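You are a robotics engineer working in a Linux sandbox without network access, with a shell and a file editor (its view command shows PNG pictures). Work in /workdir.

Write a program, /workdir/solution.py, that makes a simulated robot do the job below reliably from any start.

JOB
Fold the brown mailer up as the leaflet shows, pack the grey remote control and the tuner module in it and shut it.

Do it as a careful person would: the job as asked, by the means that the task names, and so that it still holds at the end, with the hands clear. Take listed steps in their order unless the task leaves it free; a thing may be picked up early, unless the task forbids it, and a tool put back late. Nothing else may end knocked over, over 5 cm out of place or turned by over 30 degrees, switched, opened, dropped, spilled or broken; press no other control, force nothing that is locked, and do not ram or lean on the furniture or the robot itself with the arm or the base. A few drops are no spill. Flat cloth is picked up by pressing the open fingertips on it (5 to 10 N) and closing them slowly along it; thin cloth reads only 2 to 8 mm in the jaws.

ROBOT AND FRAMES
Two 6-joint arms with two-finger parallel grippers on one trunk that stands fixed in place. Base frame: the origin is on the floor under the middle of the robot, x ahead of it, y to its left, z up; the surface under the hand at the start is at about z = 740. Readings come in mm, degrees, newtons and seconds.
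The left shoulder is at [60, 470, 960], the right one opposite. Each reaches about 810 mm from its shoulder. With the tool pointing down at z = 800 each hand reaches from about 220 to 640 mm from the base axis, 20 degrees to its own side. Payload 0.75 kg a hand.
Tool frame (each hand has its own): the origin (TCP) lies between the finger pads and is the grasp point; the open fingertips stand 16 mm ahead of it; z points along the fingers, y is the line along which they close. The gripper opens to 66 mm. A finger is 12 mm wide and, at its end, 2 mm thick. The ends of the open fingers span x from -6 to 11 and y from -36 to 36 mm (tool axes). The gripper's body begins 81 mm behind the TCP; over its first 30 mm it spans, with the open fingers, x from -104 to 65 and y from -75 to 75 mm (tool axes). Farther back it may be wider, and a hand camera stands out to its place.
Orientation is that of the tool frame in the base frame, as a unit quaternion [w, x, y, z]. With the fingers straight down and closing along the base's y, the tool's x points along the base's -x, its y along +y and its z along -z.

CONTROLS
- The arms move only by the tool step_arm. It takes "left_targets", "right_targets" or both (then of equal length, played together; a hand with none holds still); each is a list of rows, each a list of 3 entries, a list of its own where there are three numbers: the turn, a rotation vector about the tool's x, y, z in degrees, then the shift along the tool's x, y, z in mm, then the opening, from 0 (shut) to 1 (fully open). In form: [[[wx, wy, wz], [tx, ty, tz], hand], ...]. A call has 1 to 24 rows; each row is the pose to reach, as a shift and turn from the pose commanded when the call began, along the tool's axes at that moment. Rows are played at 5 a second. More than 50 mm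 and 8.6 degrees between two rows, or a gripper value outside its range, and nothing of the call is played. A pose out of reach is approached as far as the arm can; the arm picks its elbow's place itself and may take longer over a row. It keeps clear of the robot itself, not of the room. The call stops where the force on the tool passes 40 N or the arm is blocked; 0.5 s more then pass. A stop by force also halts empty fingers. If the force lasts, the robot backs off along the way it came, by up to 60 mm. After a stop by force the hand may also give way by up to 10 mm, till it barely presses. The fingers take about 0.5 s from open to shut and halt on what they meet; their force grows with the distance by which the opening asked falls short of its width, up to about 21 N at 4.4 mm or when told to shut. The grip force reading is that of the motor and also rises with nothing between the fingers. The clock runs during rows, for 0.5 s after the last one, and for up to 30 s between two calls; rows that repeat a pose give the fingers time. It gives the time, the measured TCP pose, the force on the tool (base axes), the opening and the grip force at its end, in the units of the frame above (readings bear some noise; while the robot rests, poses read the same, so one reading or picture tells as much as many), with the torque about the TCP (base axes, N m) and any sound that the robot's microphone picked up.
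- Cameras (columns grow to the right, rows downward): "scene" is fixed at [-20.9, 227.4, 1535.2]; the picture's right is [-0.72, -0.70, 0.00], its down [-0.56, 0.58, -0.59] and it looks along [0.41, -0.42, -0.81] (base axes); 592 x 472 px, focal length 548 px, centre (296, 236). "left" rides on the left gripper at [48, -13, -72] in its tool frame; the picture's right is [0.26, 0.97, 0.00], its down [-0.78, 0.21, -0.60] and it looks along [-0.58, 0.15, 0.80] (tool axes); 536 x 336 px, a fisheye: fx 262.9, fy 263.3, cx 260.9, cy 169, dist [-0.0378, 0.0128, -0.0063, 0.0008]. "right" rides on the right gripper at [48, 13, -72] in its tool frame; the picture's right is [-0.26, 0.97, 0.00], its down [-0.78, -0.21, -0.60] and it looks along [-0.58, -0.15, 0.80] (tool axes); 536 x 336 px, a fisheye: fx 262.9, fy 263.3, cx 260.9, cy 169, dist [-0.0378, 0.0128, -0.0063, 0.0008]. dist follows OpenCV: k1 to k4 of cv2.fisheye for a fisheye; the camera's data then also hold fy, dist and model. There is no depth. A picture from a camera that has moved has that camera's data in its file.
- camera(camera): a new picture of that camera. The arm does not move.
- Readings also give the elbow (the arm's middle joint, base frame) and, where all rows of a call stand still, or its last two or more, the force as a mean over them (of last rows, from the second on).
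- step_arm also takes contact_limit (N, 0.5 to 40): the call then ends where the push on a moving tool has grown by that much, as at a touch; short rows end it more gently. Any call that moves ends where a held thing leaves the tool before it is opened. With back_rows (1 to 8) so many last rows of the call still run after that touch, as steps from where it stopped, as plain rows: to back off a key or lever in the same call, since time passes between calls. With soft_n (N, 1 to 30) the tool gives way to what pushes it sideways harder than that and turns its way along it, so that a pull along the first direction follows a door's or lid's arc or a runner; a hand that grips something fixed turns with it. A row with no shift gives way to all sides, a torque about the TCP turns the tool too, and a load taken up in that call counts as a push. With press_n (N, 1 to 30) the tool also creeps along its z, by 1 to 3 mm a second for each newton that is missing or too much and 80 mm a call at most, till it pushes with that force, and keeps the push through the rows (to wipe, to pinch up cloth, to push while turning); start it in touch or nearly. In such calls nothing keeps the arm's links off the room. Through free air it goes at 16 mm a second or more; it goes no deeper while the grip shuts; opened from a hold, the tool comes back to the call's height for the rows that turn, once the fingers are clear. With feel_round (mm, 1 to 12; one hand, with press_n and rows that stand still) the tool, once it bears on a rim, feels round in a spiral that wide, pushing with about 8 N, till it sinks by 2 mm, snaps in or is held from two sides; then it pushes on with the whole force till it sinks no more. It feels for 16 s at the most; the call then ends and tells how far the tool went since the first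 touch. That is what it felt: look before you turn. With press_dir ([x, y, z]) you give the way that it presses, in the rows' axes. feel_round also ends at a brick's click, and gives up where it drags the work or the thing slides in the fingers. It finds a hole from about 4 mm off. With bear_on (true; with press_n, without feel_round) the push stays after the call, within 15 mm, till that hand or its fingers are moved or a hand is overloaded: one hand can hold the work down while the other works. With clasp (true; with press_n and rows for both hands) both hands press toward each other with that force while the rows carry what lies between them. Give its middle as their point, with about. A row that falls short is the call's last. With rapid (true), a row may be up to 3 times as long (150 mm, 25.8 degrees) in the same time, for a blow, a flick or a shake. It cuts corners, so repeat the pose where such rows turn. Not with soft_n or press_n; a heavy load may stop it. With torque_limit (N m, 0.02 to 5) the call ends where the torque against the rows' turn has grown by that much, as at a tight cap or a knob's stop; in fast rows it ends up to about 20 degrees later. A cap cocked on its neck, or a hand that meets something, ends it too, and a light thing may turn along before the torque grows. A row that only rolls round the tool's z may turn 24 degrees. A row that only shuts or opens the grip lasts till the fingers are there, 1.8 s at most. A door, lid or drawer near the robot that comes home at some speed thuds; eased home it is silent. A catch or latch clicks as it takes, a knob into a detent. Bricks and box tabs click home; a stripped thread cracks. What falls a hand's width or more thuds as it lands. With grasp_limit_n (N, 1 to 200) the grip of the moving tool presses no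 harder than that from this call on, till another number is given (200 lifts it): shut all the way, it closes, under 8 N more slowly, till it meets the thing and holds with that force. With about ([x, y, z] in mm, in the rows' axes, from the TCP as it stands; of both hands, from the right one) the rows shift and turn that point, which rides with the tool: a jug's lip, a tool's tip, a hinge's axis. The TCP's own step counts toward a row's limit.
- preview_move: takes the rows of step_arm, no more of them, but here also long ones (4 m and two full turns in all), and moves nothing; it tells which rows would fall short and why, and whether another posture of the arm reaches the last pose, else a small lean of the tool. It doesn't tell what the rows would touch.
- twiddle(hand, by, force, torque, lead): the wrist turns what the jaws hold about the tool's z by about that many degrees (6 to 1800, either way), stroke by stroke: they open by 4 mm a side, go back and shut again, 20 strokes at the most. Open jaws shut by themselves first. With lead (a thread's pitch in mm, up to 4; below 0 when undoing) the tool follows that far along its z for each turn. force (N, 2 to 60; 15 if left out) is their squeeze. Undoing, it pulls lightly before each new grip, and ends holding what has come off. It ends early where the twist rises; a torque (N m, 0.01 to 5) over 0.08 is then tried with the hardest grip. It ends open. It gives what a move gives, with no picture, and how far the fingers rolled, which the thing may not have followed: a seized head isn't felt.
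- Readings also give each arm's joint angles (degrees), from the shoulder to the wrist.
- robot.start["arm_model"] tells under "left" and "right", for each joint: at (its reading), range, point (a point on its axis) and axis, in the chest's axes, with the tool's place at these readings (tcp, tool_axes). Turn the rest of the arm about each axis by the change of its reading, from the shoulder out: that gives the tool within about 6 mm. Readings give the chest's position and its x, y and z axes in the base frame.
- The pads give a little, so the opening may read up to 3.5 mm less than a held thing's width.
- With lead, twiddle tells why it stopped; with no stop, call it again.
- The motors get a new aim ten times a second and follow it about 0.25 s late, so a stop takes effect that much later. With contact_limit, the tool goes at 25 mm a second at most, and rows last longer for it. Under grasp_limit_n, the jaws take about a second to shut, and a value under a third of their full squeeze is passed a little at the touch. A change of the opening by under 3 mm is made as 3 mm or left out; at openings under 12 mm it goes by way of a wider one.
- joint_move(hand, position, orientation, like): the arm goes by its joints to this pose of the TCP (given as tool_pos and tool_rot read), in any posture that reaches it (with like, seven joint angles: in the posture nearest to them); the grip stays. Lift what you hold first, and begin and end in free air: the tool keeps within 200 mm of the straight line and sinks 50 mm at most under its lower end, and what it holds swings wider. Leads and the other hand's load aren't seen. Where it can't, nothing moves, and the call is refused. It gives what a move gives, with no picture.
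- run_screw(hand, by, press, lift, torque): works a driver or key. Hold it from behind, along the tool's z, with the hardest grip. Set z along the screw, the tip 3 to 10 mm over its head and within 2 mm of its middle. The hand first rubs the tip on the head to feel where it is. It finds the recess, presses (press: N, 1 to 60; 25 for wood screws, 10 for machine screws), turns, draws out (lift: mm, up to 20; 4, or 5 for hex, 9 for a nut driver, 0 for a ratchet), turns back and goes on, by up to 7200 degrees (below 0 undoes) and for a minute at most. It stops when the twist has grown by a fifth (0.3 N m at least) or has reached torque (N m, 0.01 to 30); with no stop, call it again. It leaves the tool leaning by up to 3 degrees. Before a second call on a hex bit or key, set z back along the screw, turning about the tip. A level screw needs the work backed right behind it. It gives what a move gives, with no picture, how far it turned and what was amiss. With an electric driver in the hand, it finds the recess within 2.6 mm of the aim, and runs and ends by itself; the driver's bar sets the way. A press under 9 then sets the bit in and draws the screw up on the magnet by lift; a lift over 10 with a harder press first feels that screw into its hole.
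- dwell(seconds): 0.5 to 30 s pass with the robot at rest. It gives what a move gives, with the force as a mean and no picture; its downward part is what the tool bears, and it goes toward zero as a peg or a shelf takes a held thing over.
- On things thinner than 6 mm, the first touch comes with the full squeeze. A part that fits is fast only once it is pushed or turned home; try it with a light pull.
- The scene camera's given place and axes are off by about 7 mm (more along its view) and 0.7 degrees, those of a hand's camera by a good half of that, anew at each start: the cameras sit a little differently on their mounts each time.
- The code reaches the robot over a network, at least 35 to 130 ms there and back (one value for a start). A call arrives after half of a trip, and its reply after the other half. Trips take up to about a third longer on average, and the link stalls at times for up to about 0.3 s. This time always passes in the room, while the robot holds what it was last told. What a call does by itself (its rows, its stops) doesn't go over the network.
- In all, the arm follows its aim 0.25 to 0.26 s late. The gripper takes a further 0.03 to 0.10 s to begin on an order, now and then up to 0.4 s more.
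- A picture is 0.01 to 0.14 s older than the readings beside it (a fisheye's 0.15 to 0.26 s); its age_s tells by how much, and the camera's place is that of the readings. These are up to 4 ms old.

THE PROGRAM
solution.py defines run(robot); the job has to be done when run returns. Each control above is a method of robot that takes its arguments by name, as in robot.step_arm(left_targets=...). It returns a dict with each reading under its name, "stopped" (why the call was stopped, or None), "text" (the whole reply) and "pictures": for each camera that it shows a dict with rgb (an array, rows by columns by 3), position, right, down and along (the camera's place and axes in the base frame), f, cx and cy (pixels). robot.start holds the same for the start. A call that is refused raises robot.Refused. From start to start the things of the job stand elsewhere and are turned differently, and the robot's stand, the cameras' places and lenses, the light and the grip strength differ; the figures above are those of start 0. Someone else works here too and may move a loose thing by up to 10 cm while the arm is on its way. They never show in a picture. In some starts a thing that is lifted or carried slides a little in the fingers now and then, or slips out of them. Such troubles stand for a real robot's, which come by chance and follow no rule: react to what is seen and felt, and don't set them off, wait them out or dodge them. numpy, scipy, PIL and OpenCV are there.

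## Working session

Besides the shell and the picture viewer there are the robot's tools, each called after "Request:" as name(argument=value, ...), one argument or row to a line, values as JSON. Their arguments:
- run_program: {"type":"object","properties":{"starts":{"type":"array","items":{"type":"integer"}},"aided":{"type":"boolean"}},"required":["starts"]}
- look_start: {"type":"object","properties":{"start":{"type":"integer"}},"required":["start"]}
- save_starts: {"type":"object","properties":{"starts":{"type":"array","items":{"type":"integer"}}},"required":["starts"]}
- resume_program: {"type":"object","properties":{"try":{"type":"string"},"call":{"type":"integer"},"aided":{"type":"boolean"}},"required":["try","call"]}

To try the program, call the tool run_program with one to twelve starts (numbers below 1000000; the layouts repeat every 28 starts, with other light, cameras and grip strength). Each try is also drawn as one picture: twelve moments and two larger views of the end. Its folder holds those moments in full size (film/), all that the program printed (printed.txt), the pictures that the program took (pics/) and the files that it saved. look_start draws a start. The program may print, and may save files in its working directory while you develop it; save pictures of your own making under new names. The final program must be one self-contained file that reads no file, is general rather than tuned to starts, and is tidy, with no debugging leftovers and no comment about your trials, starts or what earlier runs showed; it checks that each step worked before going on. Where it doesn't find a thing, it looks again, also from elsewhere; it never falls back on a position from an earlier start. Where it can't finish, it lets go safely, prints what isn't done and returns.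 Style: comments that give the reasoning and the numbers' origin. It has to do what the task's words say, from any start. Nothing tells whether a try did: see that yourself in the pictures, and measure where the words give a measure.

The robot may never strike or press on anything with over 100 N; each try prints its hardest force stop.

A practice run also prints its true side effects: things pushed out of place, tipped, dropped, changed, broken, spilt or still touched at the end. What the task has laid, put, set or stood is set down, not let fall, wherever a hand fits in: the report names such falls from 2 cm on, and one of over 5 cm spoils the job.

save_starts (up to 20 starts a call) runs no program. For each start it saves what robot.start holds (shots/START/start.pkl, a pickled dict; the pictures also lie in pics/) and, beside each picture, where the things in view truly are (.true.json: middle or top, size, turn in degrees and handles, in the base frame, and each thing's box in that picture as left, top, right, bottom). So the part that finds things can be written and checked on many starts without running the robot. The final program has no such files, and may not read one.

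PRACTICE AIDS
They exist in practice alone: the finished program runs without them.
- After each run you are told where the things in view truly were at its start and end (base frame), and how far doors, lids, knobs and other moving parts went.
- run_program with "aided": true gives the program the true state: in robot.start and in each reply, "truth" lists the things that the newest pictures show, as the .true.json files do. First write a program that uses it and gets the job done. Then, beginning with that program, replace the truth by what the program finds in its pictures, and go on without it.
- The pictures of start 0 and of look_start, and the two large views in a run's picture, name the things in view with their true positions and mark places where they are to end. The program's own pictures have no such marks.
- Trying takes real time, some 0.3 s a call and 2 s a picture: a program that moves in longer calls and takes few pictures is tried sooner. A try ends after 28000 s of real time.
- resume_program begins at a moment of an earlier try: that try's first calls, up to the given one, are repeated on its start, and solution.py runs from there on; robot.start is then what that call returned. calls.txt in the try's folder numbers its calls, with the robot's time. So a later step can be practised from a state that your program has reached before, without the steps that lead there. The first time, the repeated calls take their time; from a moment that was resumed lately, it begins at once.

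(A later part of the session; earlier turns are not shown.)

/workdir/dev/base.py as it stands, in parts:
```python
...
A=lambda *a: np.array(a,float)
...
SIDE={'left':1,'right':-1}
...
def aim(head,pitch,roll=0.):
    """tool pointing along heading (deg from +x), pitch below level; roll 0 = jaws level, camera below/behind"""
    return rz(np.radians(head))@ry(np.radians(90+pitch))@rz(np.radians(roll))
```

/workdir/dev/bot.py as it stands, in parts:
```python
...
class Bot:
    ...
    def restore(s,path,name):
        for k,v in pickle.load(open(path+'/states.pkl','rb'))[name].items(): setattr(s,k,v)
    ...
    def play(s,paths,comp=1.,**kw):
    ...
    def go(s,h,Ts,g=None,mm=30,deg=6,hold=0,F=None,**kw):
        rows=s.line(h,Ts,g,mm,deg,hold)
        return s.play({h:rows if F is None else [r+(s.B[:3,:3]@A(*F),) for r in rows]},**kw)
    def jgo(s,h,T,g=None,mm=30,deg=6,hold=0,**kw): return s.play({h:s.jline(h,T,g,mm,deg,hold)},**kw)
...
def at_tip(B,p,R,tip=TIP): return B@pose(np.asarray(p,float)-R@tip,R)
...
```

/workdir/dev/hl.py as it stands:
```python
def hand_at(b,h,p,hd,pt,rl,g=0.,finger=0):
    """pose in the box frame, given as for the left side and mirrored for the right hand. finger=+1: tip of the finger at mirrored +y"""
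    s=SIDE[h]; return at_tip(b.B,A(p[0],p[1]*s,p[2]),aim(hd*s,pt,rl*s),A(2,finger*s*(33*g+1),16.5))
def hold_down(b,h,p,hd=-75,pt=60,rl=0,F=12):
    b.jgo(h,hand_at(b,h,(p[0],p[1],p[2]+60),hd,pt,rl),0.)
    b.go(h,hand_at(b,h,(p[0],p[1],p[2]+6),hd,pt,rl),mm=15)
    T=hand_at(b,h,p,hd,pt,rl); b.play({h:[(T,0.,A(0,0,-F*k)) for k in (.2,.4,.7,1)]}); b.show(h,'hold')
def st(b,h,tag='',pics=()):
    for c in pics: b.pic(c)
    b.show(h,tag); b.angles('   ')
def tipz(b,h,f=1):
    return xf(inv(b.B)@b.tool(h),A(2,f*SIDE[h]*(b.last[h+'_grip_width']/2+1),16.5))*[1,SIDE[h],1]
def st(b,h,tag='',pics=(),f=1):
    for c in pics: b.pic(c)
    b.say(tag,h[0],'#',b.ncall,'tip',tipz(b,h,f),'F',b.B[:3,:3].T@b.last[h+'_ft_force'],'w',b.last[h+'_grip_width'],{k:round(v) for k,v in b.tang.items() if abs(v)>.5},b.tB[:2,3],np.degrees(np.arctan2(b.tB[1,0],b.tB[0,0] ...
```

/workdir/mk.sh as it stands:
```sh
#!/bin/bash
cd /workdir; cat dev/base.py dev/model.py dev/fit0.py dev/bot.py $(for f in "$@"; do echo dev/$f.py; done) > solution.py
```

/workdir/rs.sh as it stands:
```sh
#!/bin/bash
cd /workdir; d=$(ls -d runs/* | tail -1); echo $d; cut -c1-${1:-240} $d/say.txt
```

View /workdir/v/a.png

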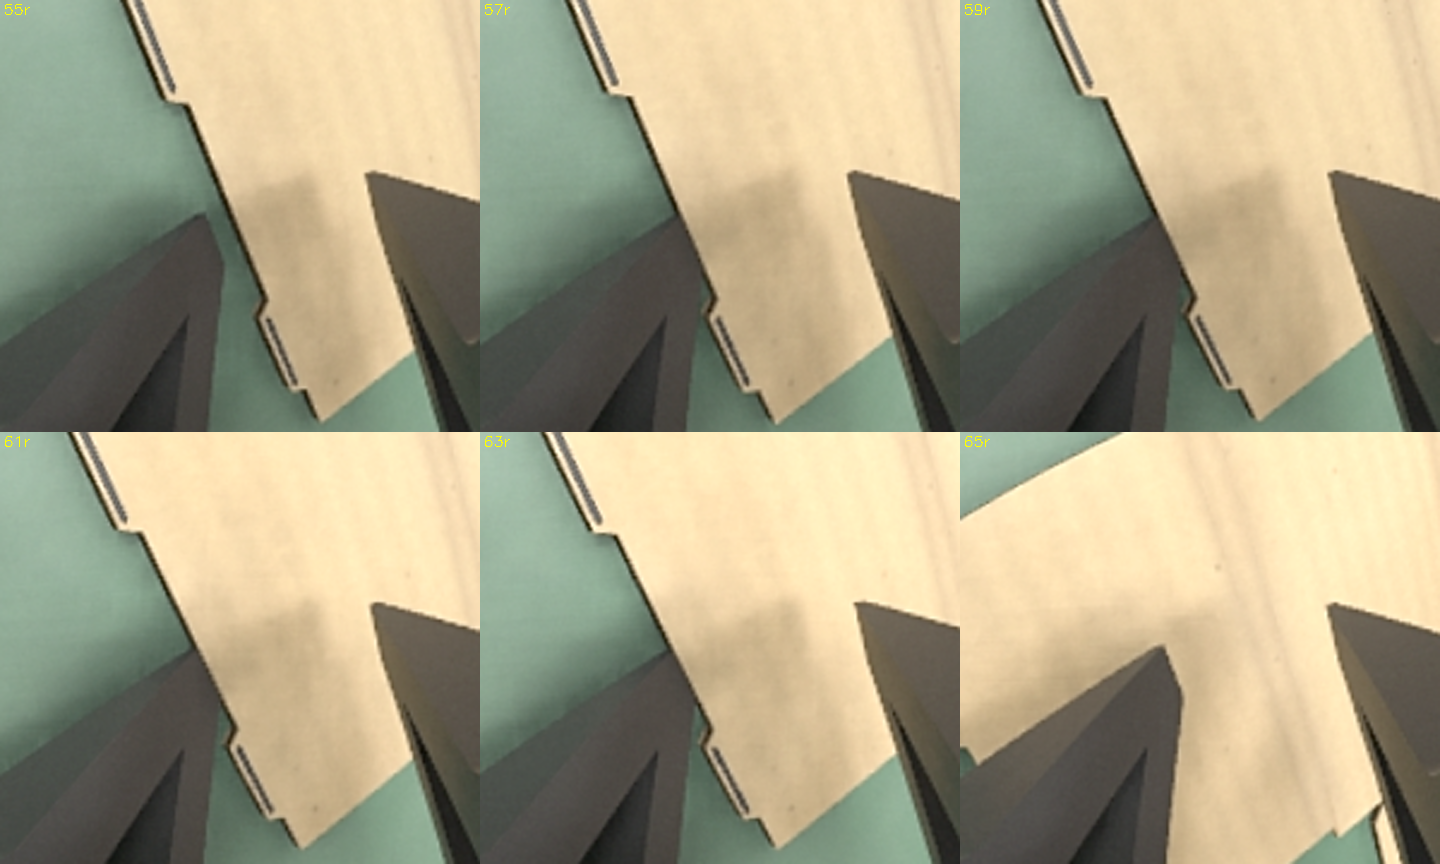

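```bash
cd /workdir; cat >> dev/hl.py <<'E'
def finger_pose(b,h,p,R,g,f,tip=(2,0,16.5)):
    """box-frame pose (mirrored for right) putting the inner tip edge of finger f at p"""
    s=SIDE[h]; M=np.diag([1,s,1]); return at_tip(b.B,M@A(*p),M@R@M,A(tip[0],f*s*33*g,tip[2]))
def force(b,h,F): return b.B[:3,:3]@(A(*F)*[1,SIDE[h],1])
def lowest(R,f):
    C=A(*[(x-2,f*y,0) for x in(-3.5,7.5) for y in(0,2)]); return -(C@R.T)[:,2].min()
def scoop_test(b,h,edge,d,R,g,f,F,tag):
    d=A(*d,0); e=A(*edge,lowest(R,f)); P=lambda a,z: finger_pose(b,h,e+d*a+A(0,0,z),R,g,f)
    b.jgo(h,P(-6,60),g); b.go(h,P(-6,6),mm=15)
    b.go(h,P(-6,-.5),mm=2); st(b,h,tag+' down',f=f)
    b.play({h:[(P(-6+6*k,-.5),g,force(b,h,d*F*k)) for k in (.33,.66,1,1)]}); st(b,h,'push',f=f)
    for z0 in (0,4,8):
        b.play({h:[(P(0,z0+k),g,force(b,h,d*F)) for k in (1,2,3,4)]}); st(b,h,z0+4,[h],f=f)
    b.play({h:[(P(-10*k,12),g,force(b,h,d*F*(1-k))) for k in (.33,.66,1,2,3)]}); b.go(h,P(-40,80)); st(b,h,'off',[h],f=f)
E
cat > dev/e4.py <<'E'
def main(b):
    b.restore('/workdir/runs/008_start10','cal')
    hold_down(b,'left',(0,40,4)); h='right'
    scoop_test(b,h,(0,221),(0,-1),aim(-90,50,-90),.4,1,4,'A')
    scoop_test(b,h,(-85,143),(0,-1),aim(-90,75,-90),.5,1,4,'B')
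    scoop_test(b,h,(-117.5,60),(1,0),aim(-90,60,-15),.6,-1,4,'C')
E
./mk.sh hl e4; python3 dry.py 10 8 cal; cut -c1-80 /tmp/dry/say.txt | grep down
```

```text
dry ok 30 calls
A down r # 48 tip [  2.7 222.8  -2.7] F [5.5 3.7 0.8] w 26.4 {} [372.  -4.] 0.0
B down r # 61 tip [-87.9 146.9  -4. ] F [5.5 3.7 0.8] w 33.0 {} [372.  -4.] 0.0
C down r # 74 tip [-124.6   53.6    1.4] F [5.5 3.7 0.8] w 39.6 {} [372.  -4.] 0
```

```bash
cd /workdir; sed -i 's/aim(-90,60,-15)/aim(-90,60,20)/' dev/e4.py; ./mk.sh hl e4; python3 dry.py 10 8 cal
```

```text
dry ok 30 calls
```

Request:
resume_program(
  try="008_start10",
  call=42,
  aided=true,
)

```text
start 10: the program ran to its end; ended at 140 s after 42 calls; force stops 0; side effects: mailer is still touched; picture: runs/011_start10/film.png
truly, at the start (base frame, mm): brown mailer middle [372.0, -4.0, 741.0], turned -90.0 degrees; grey remote control middle [371.0, -353.0, 749.0], turned 87.0 degrees; brown mailer inside top [376.0, -3.0, 743.0], turned -90.0 degrees; tuner module middle [395.0, 300.0, 748.0], turned 51.0 degrees; brown mailer right front ear middle [287.0, -119.0, 741.0], turned to -0.0 degrees (shut 90.0, open 0.0); brown mailer right outer wall middle [372.0, -128.0, 741.0], turned to -0.0 degrees (shut 90.0, open 0.0); brown mailer right wall top middle [373.0, -161.0, 741.0], turned to 0.0 degrees (shut 90.0, open 0.0); brown mailer right inner wall middle [373.0, -195.0, 741.0], turned to 0.0 degrees (shut 90.0, open 0.0); brown mailer left front ear middle [285.0, 111.0, 741.0], turned to -0.0 degrees (shut 90.0, open 0.0); brown mailer front wall middle [285.0, -4.0, 741.0], turned to 0.0 degrees (shut 90.0, open 0.0); brown mailer left outer wall middle [371.0, 120.0, 741.0],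 turned to -0.0 degrees (shut 90.0, open 0.0); brown mailer right back ear middle [458.0, -118.0, 741.0], turned to 0.0 degrees (shut 90.0, open 0.0); brown mailer left wall top middle [370.0, 154.0, 741.0], turned to 0.0 degrees (shut 90.0, open 0.0); brown mailer left inner wall middle [370.0, 188.0, 741.0], turned to 0.0 degrees (shut 90.0, open 0.0); brown mailer back wall middle [459.0, -3.0, 741.0], turned to -0.0 degrees (shut 90.0, open 0.0); brown mailer left back ear middle [456.0, 112.0, 741.0], turned to 0.0 degrees (shut 90.0, open 0.0)
truly, at the end (base frame, mm): brown mailer middle [376.0, -5.0, 741.0], turned -88.0 degrees; grey remote control middle [371.0, -353.0, 749.0], turned 87.0 degrees; brown mailer inside top [380.0, -4.0, 743.0], turned -88.0 degrees; tuner module middle [395.0, 300.0, 748.0], turned 51.0 degrees; brown mailer left outer wall middle [372.0, 119.0, 742.0], turned to 0.0 degrees (shut 90.0, open 0.0); brown mailer front wall middle [289.0, -7.0, 742.0], turned to 0.5 degrees (shut 90.0, open 0.0); brown mailer back wall middle [463.0, -2.0, 741.0], turned to 0.0 degrees (shut 90.0, open 0.0); brown mailer left front ear middle [287.0, 108.0, 742.0], turned to 0.0 degrees (shut 90.0, open 0.0); brown mailer left wall top middle [371.0, 153.0, 742.0], turned to -0.0 degrees (shut 90.0, open 0.0); brown mailer left back ear middle [458.0, 113.0, 742.0], turned to 0.0 degrees (shut 90.0, open 0.0); brown mailer right front ear middle [294.0, -122.0, 742.0], turned to 0.1 degrees (shut 90.0, open 0.0); brown mailer left inner wall middle [370.0, 187.0, 742.0], turned to -0.0 degrees (shut 90.0, open 0.0); brown mailer right outer wall middle [380.0, -128.0, 742.0], turned to 0.0 degrees (shut 90.0, open 0.0); brown mailer right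 wall top middle [381.0, -162.0, 742.0], turned to 0.3 degrees (shut 90.0, open 0.0); brown mailer lid middle [548.0, 1.0, 742.0], turned to 0.0 degrees (shut 90.0, open 0.0); brown mailer right back ear middle [465.0, -117.0, 742.0], turned to 0.0 degrees (shut 90.0, open 0.0)
truly, parts that move: brown mailer right front ear turns from 90 (shut) to 0 (open) degrees: -0 at the start, -0 to 11.6 on the way, 0.1 at the end; brown mailer right outer wall turns from 90 (shut) to 0 (open) degrees: -0 at the start, -0 to 0.3 on the way, 0 at the end; brown mailer right wall top turns from 90 (shut) to 0 (open) degrees: 0 at the start, 0 to 5.6 on the way, 0.3 at the end; brown mailer right inner wall turns from 90 (shut) to 0 (open) degrees: 0 at the start, 0 to 5.7 on the way, 0.4 at the end; brown mailer left front ear turns from 90 (shut) to 0 (open) degrees: -0 at the start, -0 to -0 on the way, 0 at the end; brown mailer front wall turns from 90 (shut) to 0 (open) degrees: 0 at the start, 0 to 3.6 on the way, 0.5 at the end; brown mailer left outer wall turns from 90 (shut) to 0 (open) degrees: -0 at the start, -0 to -0 on the way, 0 at the end; brown mailer right back ear turns from 90 (shut) to 0 (open) degrees: 0 at the start, 0 to 0 on the way, 0 at the end
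```

```bash
cd /workdir; ./rs.sh
```

```text
runs/011_start10
hold l # 45 tip [-1.  40.3  6.2] err [-0.8 -0.   1.8] F [-3.8  5.7 18.7] w 0.0 15.5
A down r # 48 tip [  0.7 225.7   0.8] F [-3.2 -1.9  4.2] w 26.0 {} [373.  -5.] 0.0
push r # 49 tip [  4.6 221.9   0.5] F [ -6.6 -13.5   4.8] w 27.7 {} [373.  -5.] 0.0
4 r # 51 tip [  3.4 221.6   4.3] F [ 6.3 -7.8 -5.9] w 28.0 {'topR': 1, 'innerR': 1} [373.  -5.] 0.0
8 r # 53 tip [  3.3 221.5   9.7] F [ 5.9 -6.3 -5.6] w 27.4 {'topR': 4, 'innerR': 4} [373.  -5.] 0.0
12 r # 55 tip [  3.  220.3  14. ] F [ 4.7 -6.8 -4.3] w 27.2 {'topR': 6, 'innerR': 6} [373.  -5.] 0.0
off r # 58 tip [ -1.  259.2  82.1] F [ 0.5  0.3 -4.9] w 26.0 {} [372.  -5.] 0.0
B down r # 61 tip [-85.2 149.6  -0.1] F [ 0.8 -1.2  4.9] w 33.0 {} [372.  -5.] 0.0
push r # 62 tip [-87.5 144.2   0.2] F [ -2.6 -11.6   4.9] w 35.3 {} [372.  -5.] 0.0
4 r # 64 tip [-88.2 143.8   0.8] F [ 1.7 -5.8 -8. ] w 35.0 {'fearR': 1} [373.  -4.] 0.0
8 r # 66 tip [-88.3 143.5   4.6] F [ 1.1 -7.3 -5.7] w 35.0 {'fearR': 5} [373.  -4.] 0.0
12 r # 68 tip [-88.1 142.5  10.5] F [-0.7 -6.3 -5.4] w 34.4 {'fearR': 12} [373.  -4.] 0.0
off r # 71 tip [-85.7 184.   80. ] F [-0.5  0.2 -5.2] w 33.0 {} [373.  -4.] 0.0
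C down r # 74 tip [-124.4   60.2    3.6] F [-4.9 -7.7  8.1] w 40.3 {} [373.  -5.] 0.0
push r # 75 tip [-118.1   60.     3.7] F [-11.3  -5.5   8.5] w 41.7 {} [374.  -4.] 1.0
4 r # 77 tip [-115.8   61.2    4.2] F [-5.7  2.7 -6.1] w 41.2 {'front': 1} [376.  -4.] 2.0
8 r # 79 tip [-115.3   61.8    7.4] F [-4.6  5.8 -6.9] w 41.2 {'front': 4} [376.  -4.] 2.0
12 r # 81 tip [-97.7  68.4  15.1] F [ 4.1  2.2 -5.5] w 40.0 {} [376.  -4.] 2.0
off r # 84 tip [-121.    69.8   85.1] F [-0.3 -0.6 -4.3] w 40.0 {} [376.  -5.] 2.0
```

```bash
cd /workdir; ls; ls dev runs; cat mk.sh rs.sh; wc -l dev/*.py; cat dev/base.py
```

```text
an1.py
cam0.py
dev
dry.py
dv.py
mk.sh
pics
rs.sh
runs
shots
solution.py
start0
tools.py
v
dev:
base.py
bot.py
e1.py
e2.py
e3.py
e4.py
fit0.py
hl.py
model.py

runs:
003_start10
004_start10
005_start10
006_start10
007_start10
008_start10
009_start10
010_start10
011_start10
#!/bin/bash
cd /workdir; cat dev/base.py dev/model.py dev/fit0.py dev/bot.py $(for f in "$@"; do echo dev/$f.py; done) > solution.py
#!/bin/bash
cd /workdir; d=$(ls -d runs/* | tail -1); echo $d; cut -c1-${1:-240} $d/say.txt
   55 dev/base.py
  152 dev/bot.py
   17 dev/e1.py
   21 dev/e2.py
    8 dev/e3.py
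    6 dev/e4.py
   45 dev/fit0.py
   29 dev/hl.py
   67 dev/model.py
  400 total
import numpy as np, cv2, pickle, time
from scipy.spatial.transform import Rotation as Rot
from scipy.optimize import least_squares
A=lambda *a: np.array(a,float)
def unit(v):
    v=np.asarray(v,float); return v/np.linalg.norm(v)
def rot(axis,deg): return Rot.from_rotvec(unit(axis)*deg,degrees=True).as_matrix()
def rotvec(R): return Rot.from_matrix(R).as_rotvec(degrees=True)
def fromvec(w): return Rot.from_rotvec(w,degrees=True).as_matrix()
def pose(p=(0,0,0),R=None):
    T=np.eye(4); T[:3,3]=p
    if R is not None: T[:3,:3]=R
    return T
inv=np.linalg.inv
def xf(T,P): return np.asarray(P,float)@T[:3,:3].T+T[:3,3]
def turn_about(p,axis,deg):
    R=rot(axis,deg); return pose(np.asarray(p,float)-R@np.asarray(p,float),R)
def frame(z,y):
    z=unit(z); y=np.asarray(y,float); y=unit(y-z*(y@z)); return np.c_[np.cross(y,z),y,z]
def q2R(q): return Rot.from_quat([q[1],q[2],q[3],q[0]]).as_matrix()
def blend(T0,T1,s):
    return pose(T0[:3,3]+s*(T1[:3,3]-T0[:3,3]),T0[:3,:3]@fromvec(s*rotvec(T0[:3,:3].T@T1[:3,:3])))
SIDE={'left':1,'right':-1}
def rx(a): c,s=np.cos(a),np.sin(a); return np.array([[1,0,0],[0,c,-s],[0,s,c]])
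def ry(a): c,s=np.cos(a),np.sin(a); return np.array([[c,0,s],[0,1,0],[-s,0,c]])
def rz(a): c,s=np.cos(a),np.sin(a); return np.array([[c,-s,0],[s,c,0],[0,0,1]])
UP,UPF,FORE,HAND=299.9,59.4,300.0,199.8
def fk(h,q,full=False):
    """q: six joint angles in degrees"""
    s=SIDE[h]; a=np.radians(q); p0=A(60,470*s,960)
    R1=rz(-s*a[0]); R2=R1@ry(a[1]); p1=p0+R2@A(UPF,0,UP); R3=R2@ry(a[2]); p2=p1+R3@A(0,0,FORE)
    R4=R3@rz(-s*a[3]); R5=R4@ry(a[4]); R6=R5@rz(-s*a[5]); p3=p2+R6@A(0,0,HAND)
    T=pose(p3,R6)
    if full: return T,[p0,p0,p1,p2,p2,p2],[-s*R1[:,2],R2[:,1],R3[:,1],-s*R4[:,2],R5[:,1],-s*R6[:,2]],[R1,R2,R3,R4,R5,R6]
    return T
def joints(r,h): return np.array(r[h+'_joint angles'])[[0,1,3,4,5,6]]
def read_pose(r,h): return pose(r[h+'_tool_pos'],q2R(r[h+'_tool_rot']))
QLO=A(-175,-104,2,-175,-105,-175); QHI=A(175,70,178,175,126,175)
def ik(h,T,near=None):
    s=SIDE[h]; w=T[:3,3]-HAND*T[:3,2]-A(60,470*s,960)
    a0=-s*np.arctan2(w[1],w[0]); r=np.hypot(w[0],w[1]); d=np.linalg.norm(w); L=np.hypot(UP,UPF); o=np.arctan2(UPF,UP)
    c=(d*d-L*L-FORE*FORE)/(2*L*FORE)
    if abs(c)>1: return None
    e=np.arccos(c); a1=np.arctan2(r,w[2])-np.arctan2(FORE*np.sin(e),L+FORE*c)-o; a2=e+o
    M=(rz(-s*a0)@ry(a1+a2)).T@T[:3,:3]
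    b=np.arccos(np.clip(M[2,2],-1,1)); f=np.arctan2(M[1,2],M[0,2]); g=np.arctan2(M[2,1],-M[2,0])
    out=[]
    for ff,bb,gg in((f,b,g),(f+np.pi,-b,g+np.pi)):
        q=np.degrees([a0,a1,a2,-s*ff,bb,-s*gg]); q=(q+180)%360-180; out.append(q)
    if near is None: return out[0]
    return min(out,key=lambda q:np.abs(q-near).sum())
def margin(q): return -99 if q is None else float(min((q-QLO).min(),(QHI-q).min()))
def aim(head,pitch,roll=0.):
    """tool pointing along heading (deg from +x), pitch below level; roll 0 = jaws level, camera below/behind"""
    return rz(np.radians(head))@ry(np.radians(90+pitch))@rz(np.radians(roll))
```

```bash
cd /workdir; cat dev/model.py dev/fit0.py
```

```text
TABLE=740.; CARD=2.8
def _mirror(P): return [(x,-y) for x,y in P]
def _back(P): return [(-x,y) for x,y in P]
def _sym(P): return P+_mirror(P)[::-1]
_EAR=[(60.5,90),(60.5,140),(63,143),(99.5,143),(113.3,118.5),(115.3,90)]
PANELS={'floor':(None,None,None,_sym([(-56.4,93.3),(56.4,93.3)])),
 'front':('floor',(-56.4,0),(0,1),_sym([(-107.5,0.1),(-108.8,5),(-112.5,8.7),(-117.5,10),(-117.5,90),(-56.4,90)])),
 'back':('floor',(56.4,0),(0,-1),_sym([(56.4,90),(117.6,90)])),
 'lid':('back',(117.6,0),(0,-1),_sym([(117.6,82.4),(227.2,82.4)])),
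 'tuck':('lid',(227.2,0),(0,-1),_sym([(227.2,78.5),(260,78.5),(268.4,76.8),(275.6,72),(280.3,65),(282,56.5)]))}
for _n,_s in(('L',1),('R',-1)):
    _m=(lambda P:P) if _s>0 else _mirror
    PANELS['fear'+_n]=('front',(0,90*_s),(_s,0),_m(_back(_EAR)))
    PANELS['bear'+_n]=('back',(0,90*_s),(_s,0),_m(_EAR))
    PANELS['outer'+_n]=('floor',(0,93.3*_s),(_s,0),_m([(-58,93.3),(-58,154.4),(58,154.4),(58,93.3)]))
    PANELS['top'+_n]=('outer'+_n,(0,154.4*_s),(_s,0),_m([(-54,154.4),(-54,161.2),(54,161.2),(54,154.4)]))
    PANELS['inner'+_n]=('top'+_n,(0,161.2*_s),(_s,0),_m([(-54,161.2),(-51,221),(-40,221),(-38,224),(-21,224),(-19,221),(19,221),(21,224),(38,224),(40,221),(51,221),(54,161.2)]))
    PANELS['wing'+_n]=('lid',(0,82.4*_s),(_s,0),_m([(120.7,82.4),(122.3,92),(127.5,103.5),(136.5,114),(149.5,125),(166,135),(202.5,135),(220.5,82.4)]))
HINGES=[n for n in PANELS if n!='floor']
def panel_poses(B,ang):
    """B: pose of the box frame (origin on the table under the floor's middle)"""
    T={'floor':B@pose((0,0,CARD/2))}
    for n in HINGES:
        par,p,a,_=PANELS[n]; T[n]=T[par]@turn_about((*p,0),(*a,0),ang.get(n,0.))
    return T
def box_pose(x,y,yaw): return pose((x,y,TABLE),rz(np.radians(yaw)))
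def cam_pose(pic):
    U,_,V=np.linalg.svd(np.c_[pic['right'],pic['down'],pic['along']]); return pose(pic['position'],U@V)
def lens(pic,q):
    if 'dist' in pic:
        r=np.hypot(q[...,0],q[...,1])+1e-9; th=np.arctan2(r,q[...,2]); k=pic['dist']; t2=th*th
        td=th*(1+t2*(k[0]+t2*(k[1]+t2*(k[2]+t2*k[3]))))
        return np.stack([pic['f']*td*q[...,0]/r+pic['cx'],pic['fy']*td*q[...,1]/r+pic['cy']],-1)
    z=np.maximum(q[...,2],1.)
    return np.stack([pic['f']*q[...,0]/z+pic['cx'],pic['f']*q[...,1]/z+pic['cy']],-1)
def project(pic,C,P): return lens(pic,(np.asarray(P,float)-C[:3,3])@C[:3,:3])
def rays(pic,uv):
    uv=np.asarray(uv,float); x=(uv[...,0]-pic['cx'])/pic['f']; y=(uv[...,1]-pic['cy'])/pic.get('fy',pic['f'])
    if 'dist' not in pic:
        d=np.stack([x,y,np.ones_like(x)],-1); return d/np.linalg.norm(d,axis=-1,keepdims=True)
    td=np.hypot(x,y)+1e-9; th=td.copy(); k=pic['dist']
    for _ in range(6): t2=th*th; th=td/(1+t2*(k[0]+t2*(k[1]+t2*(k[2]+t2*k[3]))))
    return np.stack([np.sin(th)*x/td,np.sin(th)*y/td,np.cos(th)],-1)
def dense(P,step=3.):
    P=np.array(P,float); out=[]
    for a,b in zip(P,np.roll(P,-1,0)):
        n=int(np.linalg.norm(b-a)/step)+1; out+=[a+(b-a)*k/n for k in range(n)]
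    return np.array(out)
def overlay(pic,C,B,ang,scale=1,col=(0,255,255),im=None):
    if im is None: im=cv2.resize(pic['rgb'][...,::-1],None,fx=scale,fy=scale,interpolation=cv2.INTER_CUBIC)
    T=panel_poses(B,ang)
    for n in PANELS:
        P=dense(PANELS[n][3]); P=xf(T[n],np.c_[P,np.full(len(P),CARD/2)]); q=(P-C[:3,3])@C[:3,:3]
        uv=(lens(pic,q)+.5)*scale-.5; ok=q[:,2]>5
        for i in range(len(P)):
            if ok[i] and ok[i-1] and abs(uv[i]).max()<5000: cv2.line(im,tuple((uv[i-1]*16).astype(int)),tuple((uv[i]*16).astype(int)),col,1,cv2.LINE_AA,4)
    return im
TNAME={'front':'front wall','back':'back wall','lid':'lid','tuck':'tuck flap'}
for _n,_w in(('L','left'),('R','right')):
    for _k,_v in dict(fear='front ear',bear='back ear',outer='outer wall',top='wall top',inner='inner wall',wing='lid wing').items(): TNAME[_k+_n]=_w+' '+_v
def true_box(truth,ang=None):
    T={t['name']:t for t in (truth['things'] if isinstance(truth,dict) else truth)}; ang=dict(ang or {})
    for n in HINGES:
        t=T.get('brown mailer '+TNAME[n])
        if t: ang[n]=t['now']
    m=T.get('brown mailer')
    return (box_pose(m['centre'][0],m['centre'][1],m['yaw']+90) if m else None),ang
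from scipy.ndimage import map_coordinates
def flat_outline(step=4.):
    polys={n:np.array(PANELS[n][3],np.float32) for n in PANELS}; P=[];N=[]
    for n,poly in polys.items():
        sg=np.sign(cv2.contourArea(poly,True))
        for a,b in zip(poly,np.roll(poly,-1,0)):
            L=np.linalg.norm(b-a)
            if L<3: continue
            t=(b-a)/L; nn=sg*A(t[1],-t[0]); k=max(1,int(L/step))
            for i in range(k):
                p=a+(b-a)*(i+.5)/k
                if all(cv2.pointPolygonTest(o,tuple(map(float,p+nn*d)),True)<-1 for o in polys.values() for d in(2,5)): P.append(p);N.append(nn)
    return np.array(P,float),np.array(N)
OUT,OUTN=flat_outline()
def brownness(rgb):
    f=cv2.GaussianBlur(rgb.astype(np.float32),(0,0),.7)
    return (f[...,0]-f[...,1])+0.0*(f[...,1]-f[...,2])
def flat_matches(pic,C,B,rad,mask=None):
    rgb=pic['rgb'].astype(np.float32); H,W=rgb.shape[:2]
    P=xf(B,np.c_[OUT,np.full(len(OUT),CARD)]); Tn=np.c_[-OUTN[:,1],OUTN[:,0],0*OUTN[:,0]]@B[:3,:3].T; Nn=np.c_[OUTN,0*OUTN[:,0]]@B[:3,:3].T
    uv=project(pic,C,P); t=project(pic,C,P+Tn)-uv; o=project(pic,C,P+Nn)-uv
    n=np.c_[t[:,1],-t[:,0]]; n/=np.linalg.norm(n,axis=1,keepdims=True); n*=np.sign((n*o).sum(1))[:,None]
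    ok=(uv[:,0]>3)&(uv[:,0]<W-4)&(uv[:,1]>3)&(uv[:,1]<H-4)&(((P-C[:3,3])@C[:3,2])>10)
    s=np.arange(-rad-4,rad+4.01,.5); Q=uv[:,None]+n[:,None]*s[None,:,None]
    S=np.stack([map_coordinates(rgb[...,c],[Q[...,1],Q[...,0]],order=1,mode='nearest') for c in range(3)],-1)
    R=S[...,0]; card=(S[...,0]-S[...,1]>0.06*S[...,0])&(S[...,1]-S[...,2]>.08*S[...,0])&(R>70)
    g=R[:,6:-10]-R[:,10:-6]; sc=g*card[:,2:-14]*(~card[:,13:-3]|(R[:,12:-4]<.6*R[:,2:-14]))
    if mask is not None:
        m=map_coordinates(mask.astype(np.uint8),[Q[...,1],Q[...,0]],order=0,cval=1)>0; sc=sc*~m[:,8:-8]
    k=np.argmax(sc*np.exp(-(s[8:-8]/rad)**2),1); i=np.arange(len(k)); ok&=sc[i,k]>15
    k=np.clip(k,1,g.shape[1]-2); den=g[i,k-1]-2*g[i,k]+g[i,k+1]; sub=np.clip(np.where(den<0,.5*(g[i,k-1]-g[i,k+1])/np.minimum(den,-1e-6),0),-1,1)
    d=s[8:-8][k]+.5*sub
    return P[ok],(uv+n*d[:,None])[ok],n[ok]
def finger_mask(rgb):
    d=(cv2.GaussianBlur(rgb,(0,0),1).max(-1)<62).astype(np.uint8); d=cv2.morphologyEx(d,cv2.MORPH_OPEN,np.ones((7,7),np.uint8))
    return cv2.dilate(d,np.ones((9,9),np.uint8))>0
def fit_cam(pic,B,C0=None,rads=(40,30,20,12,8,5,3,3)):
    C0=cam_pose(pic) if C0 is None else C0; x=np.zeros(6); mask=finger_mask(pic['rgb'])
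    mk=lambda x:C0@pose(x[:3],fromvec(x[3:]))
    for rad in rads:
        P,uv,n=flat_matches(pic,mk(x),B,rad,mask)
        f=lambda x:np.r_[((project(pic,mk(x),P)-uv)*n).sum(1),x[:3]/20*rad/3,x[3:]/6*rad/3]
        r=least_squares(f,x,loss='cauchy',f_scale=rad/5); x=r.x
    e=r.fun[:-6]; sd=np.sqrt(np.diag(inv(r.jac.T@r.jac)))*.5
    return mk(x),len(e),np.median(abs(e)),sd
```

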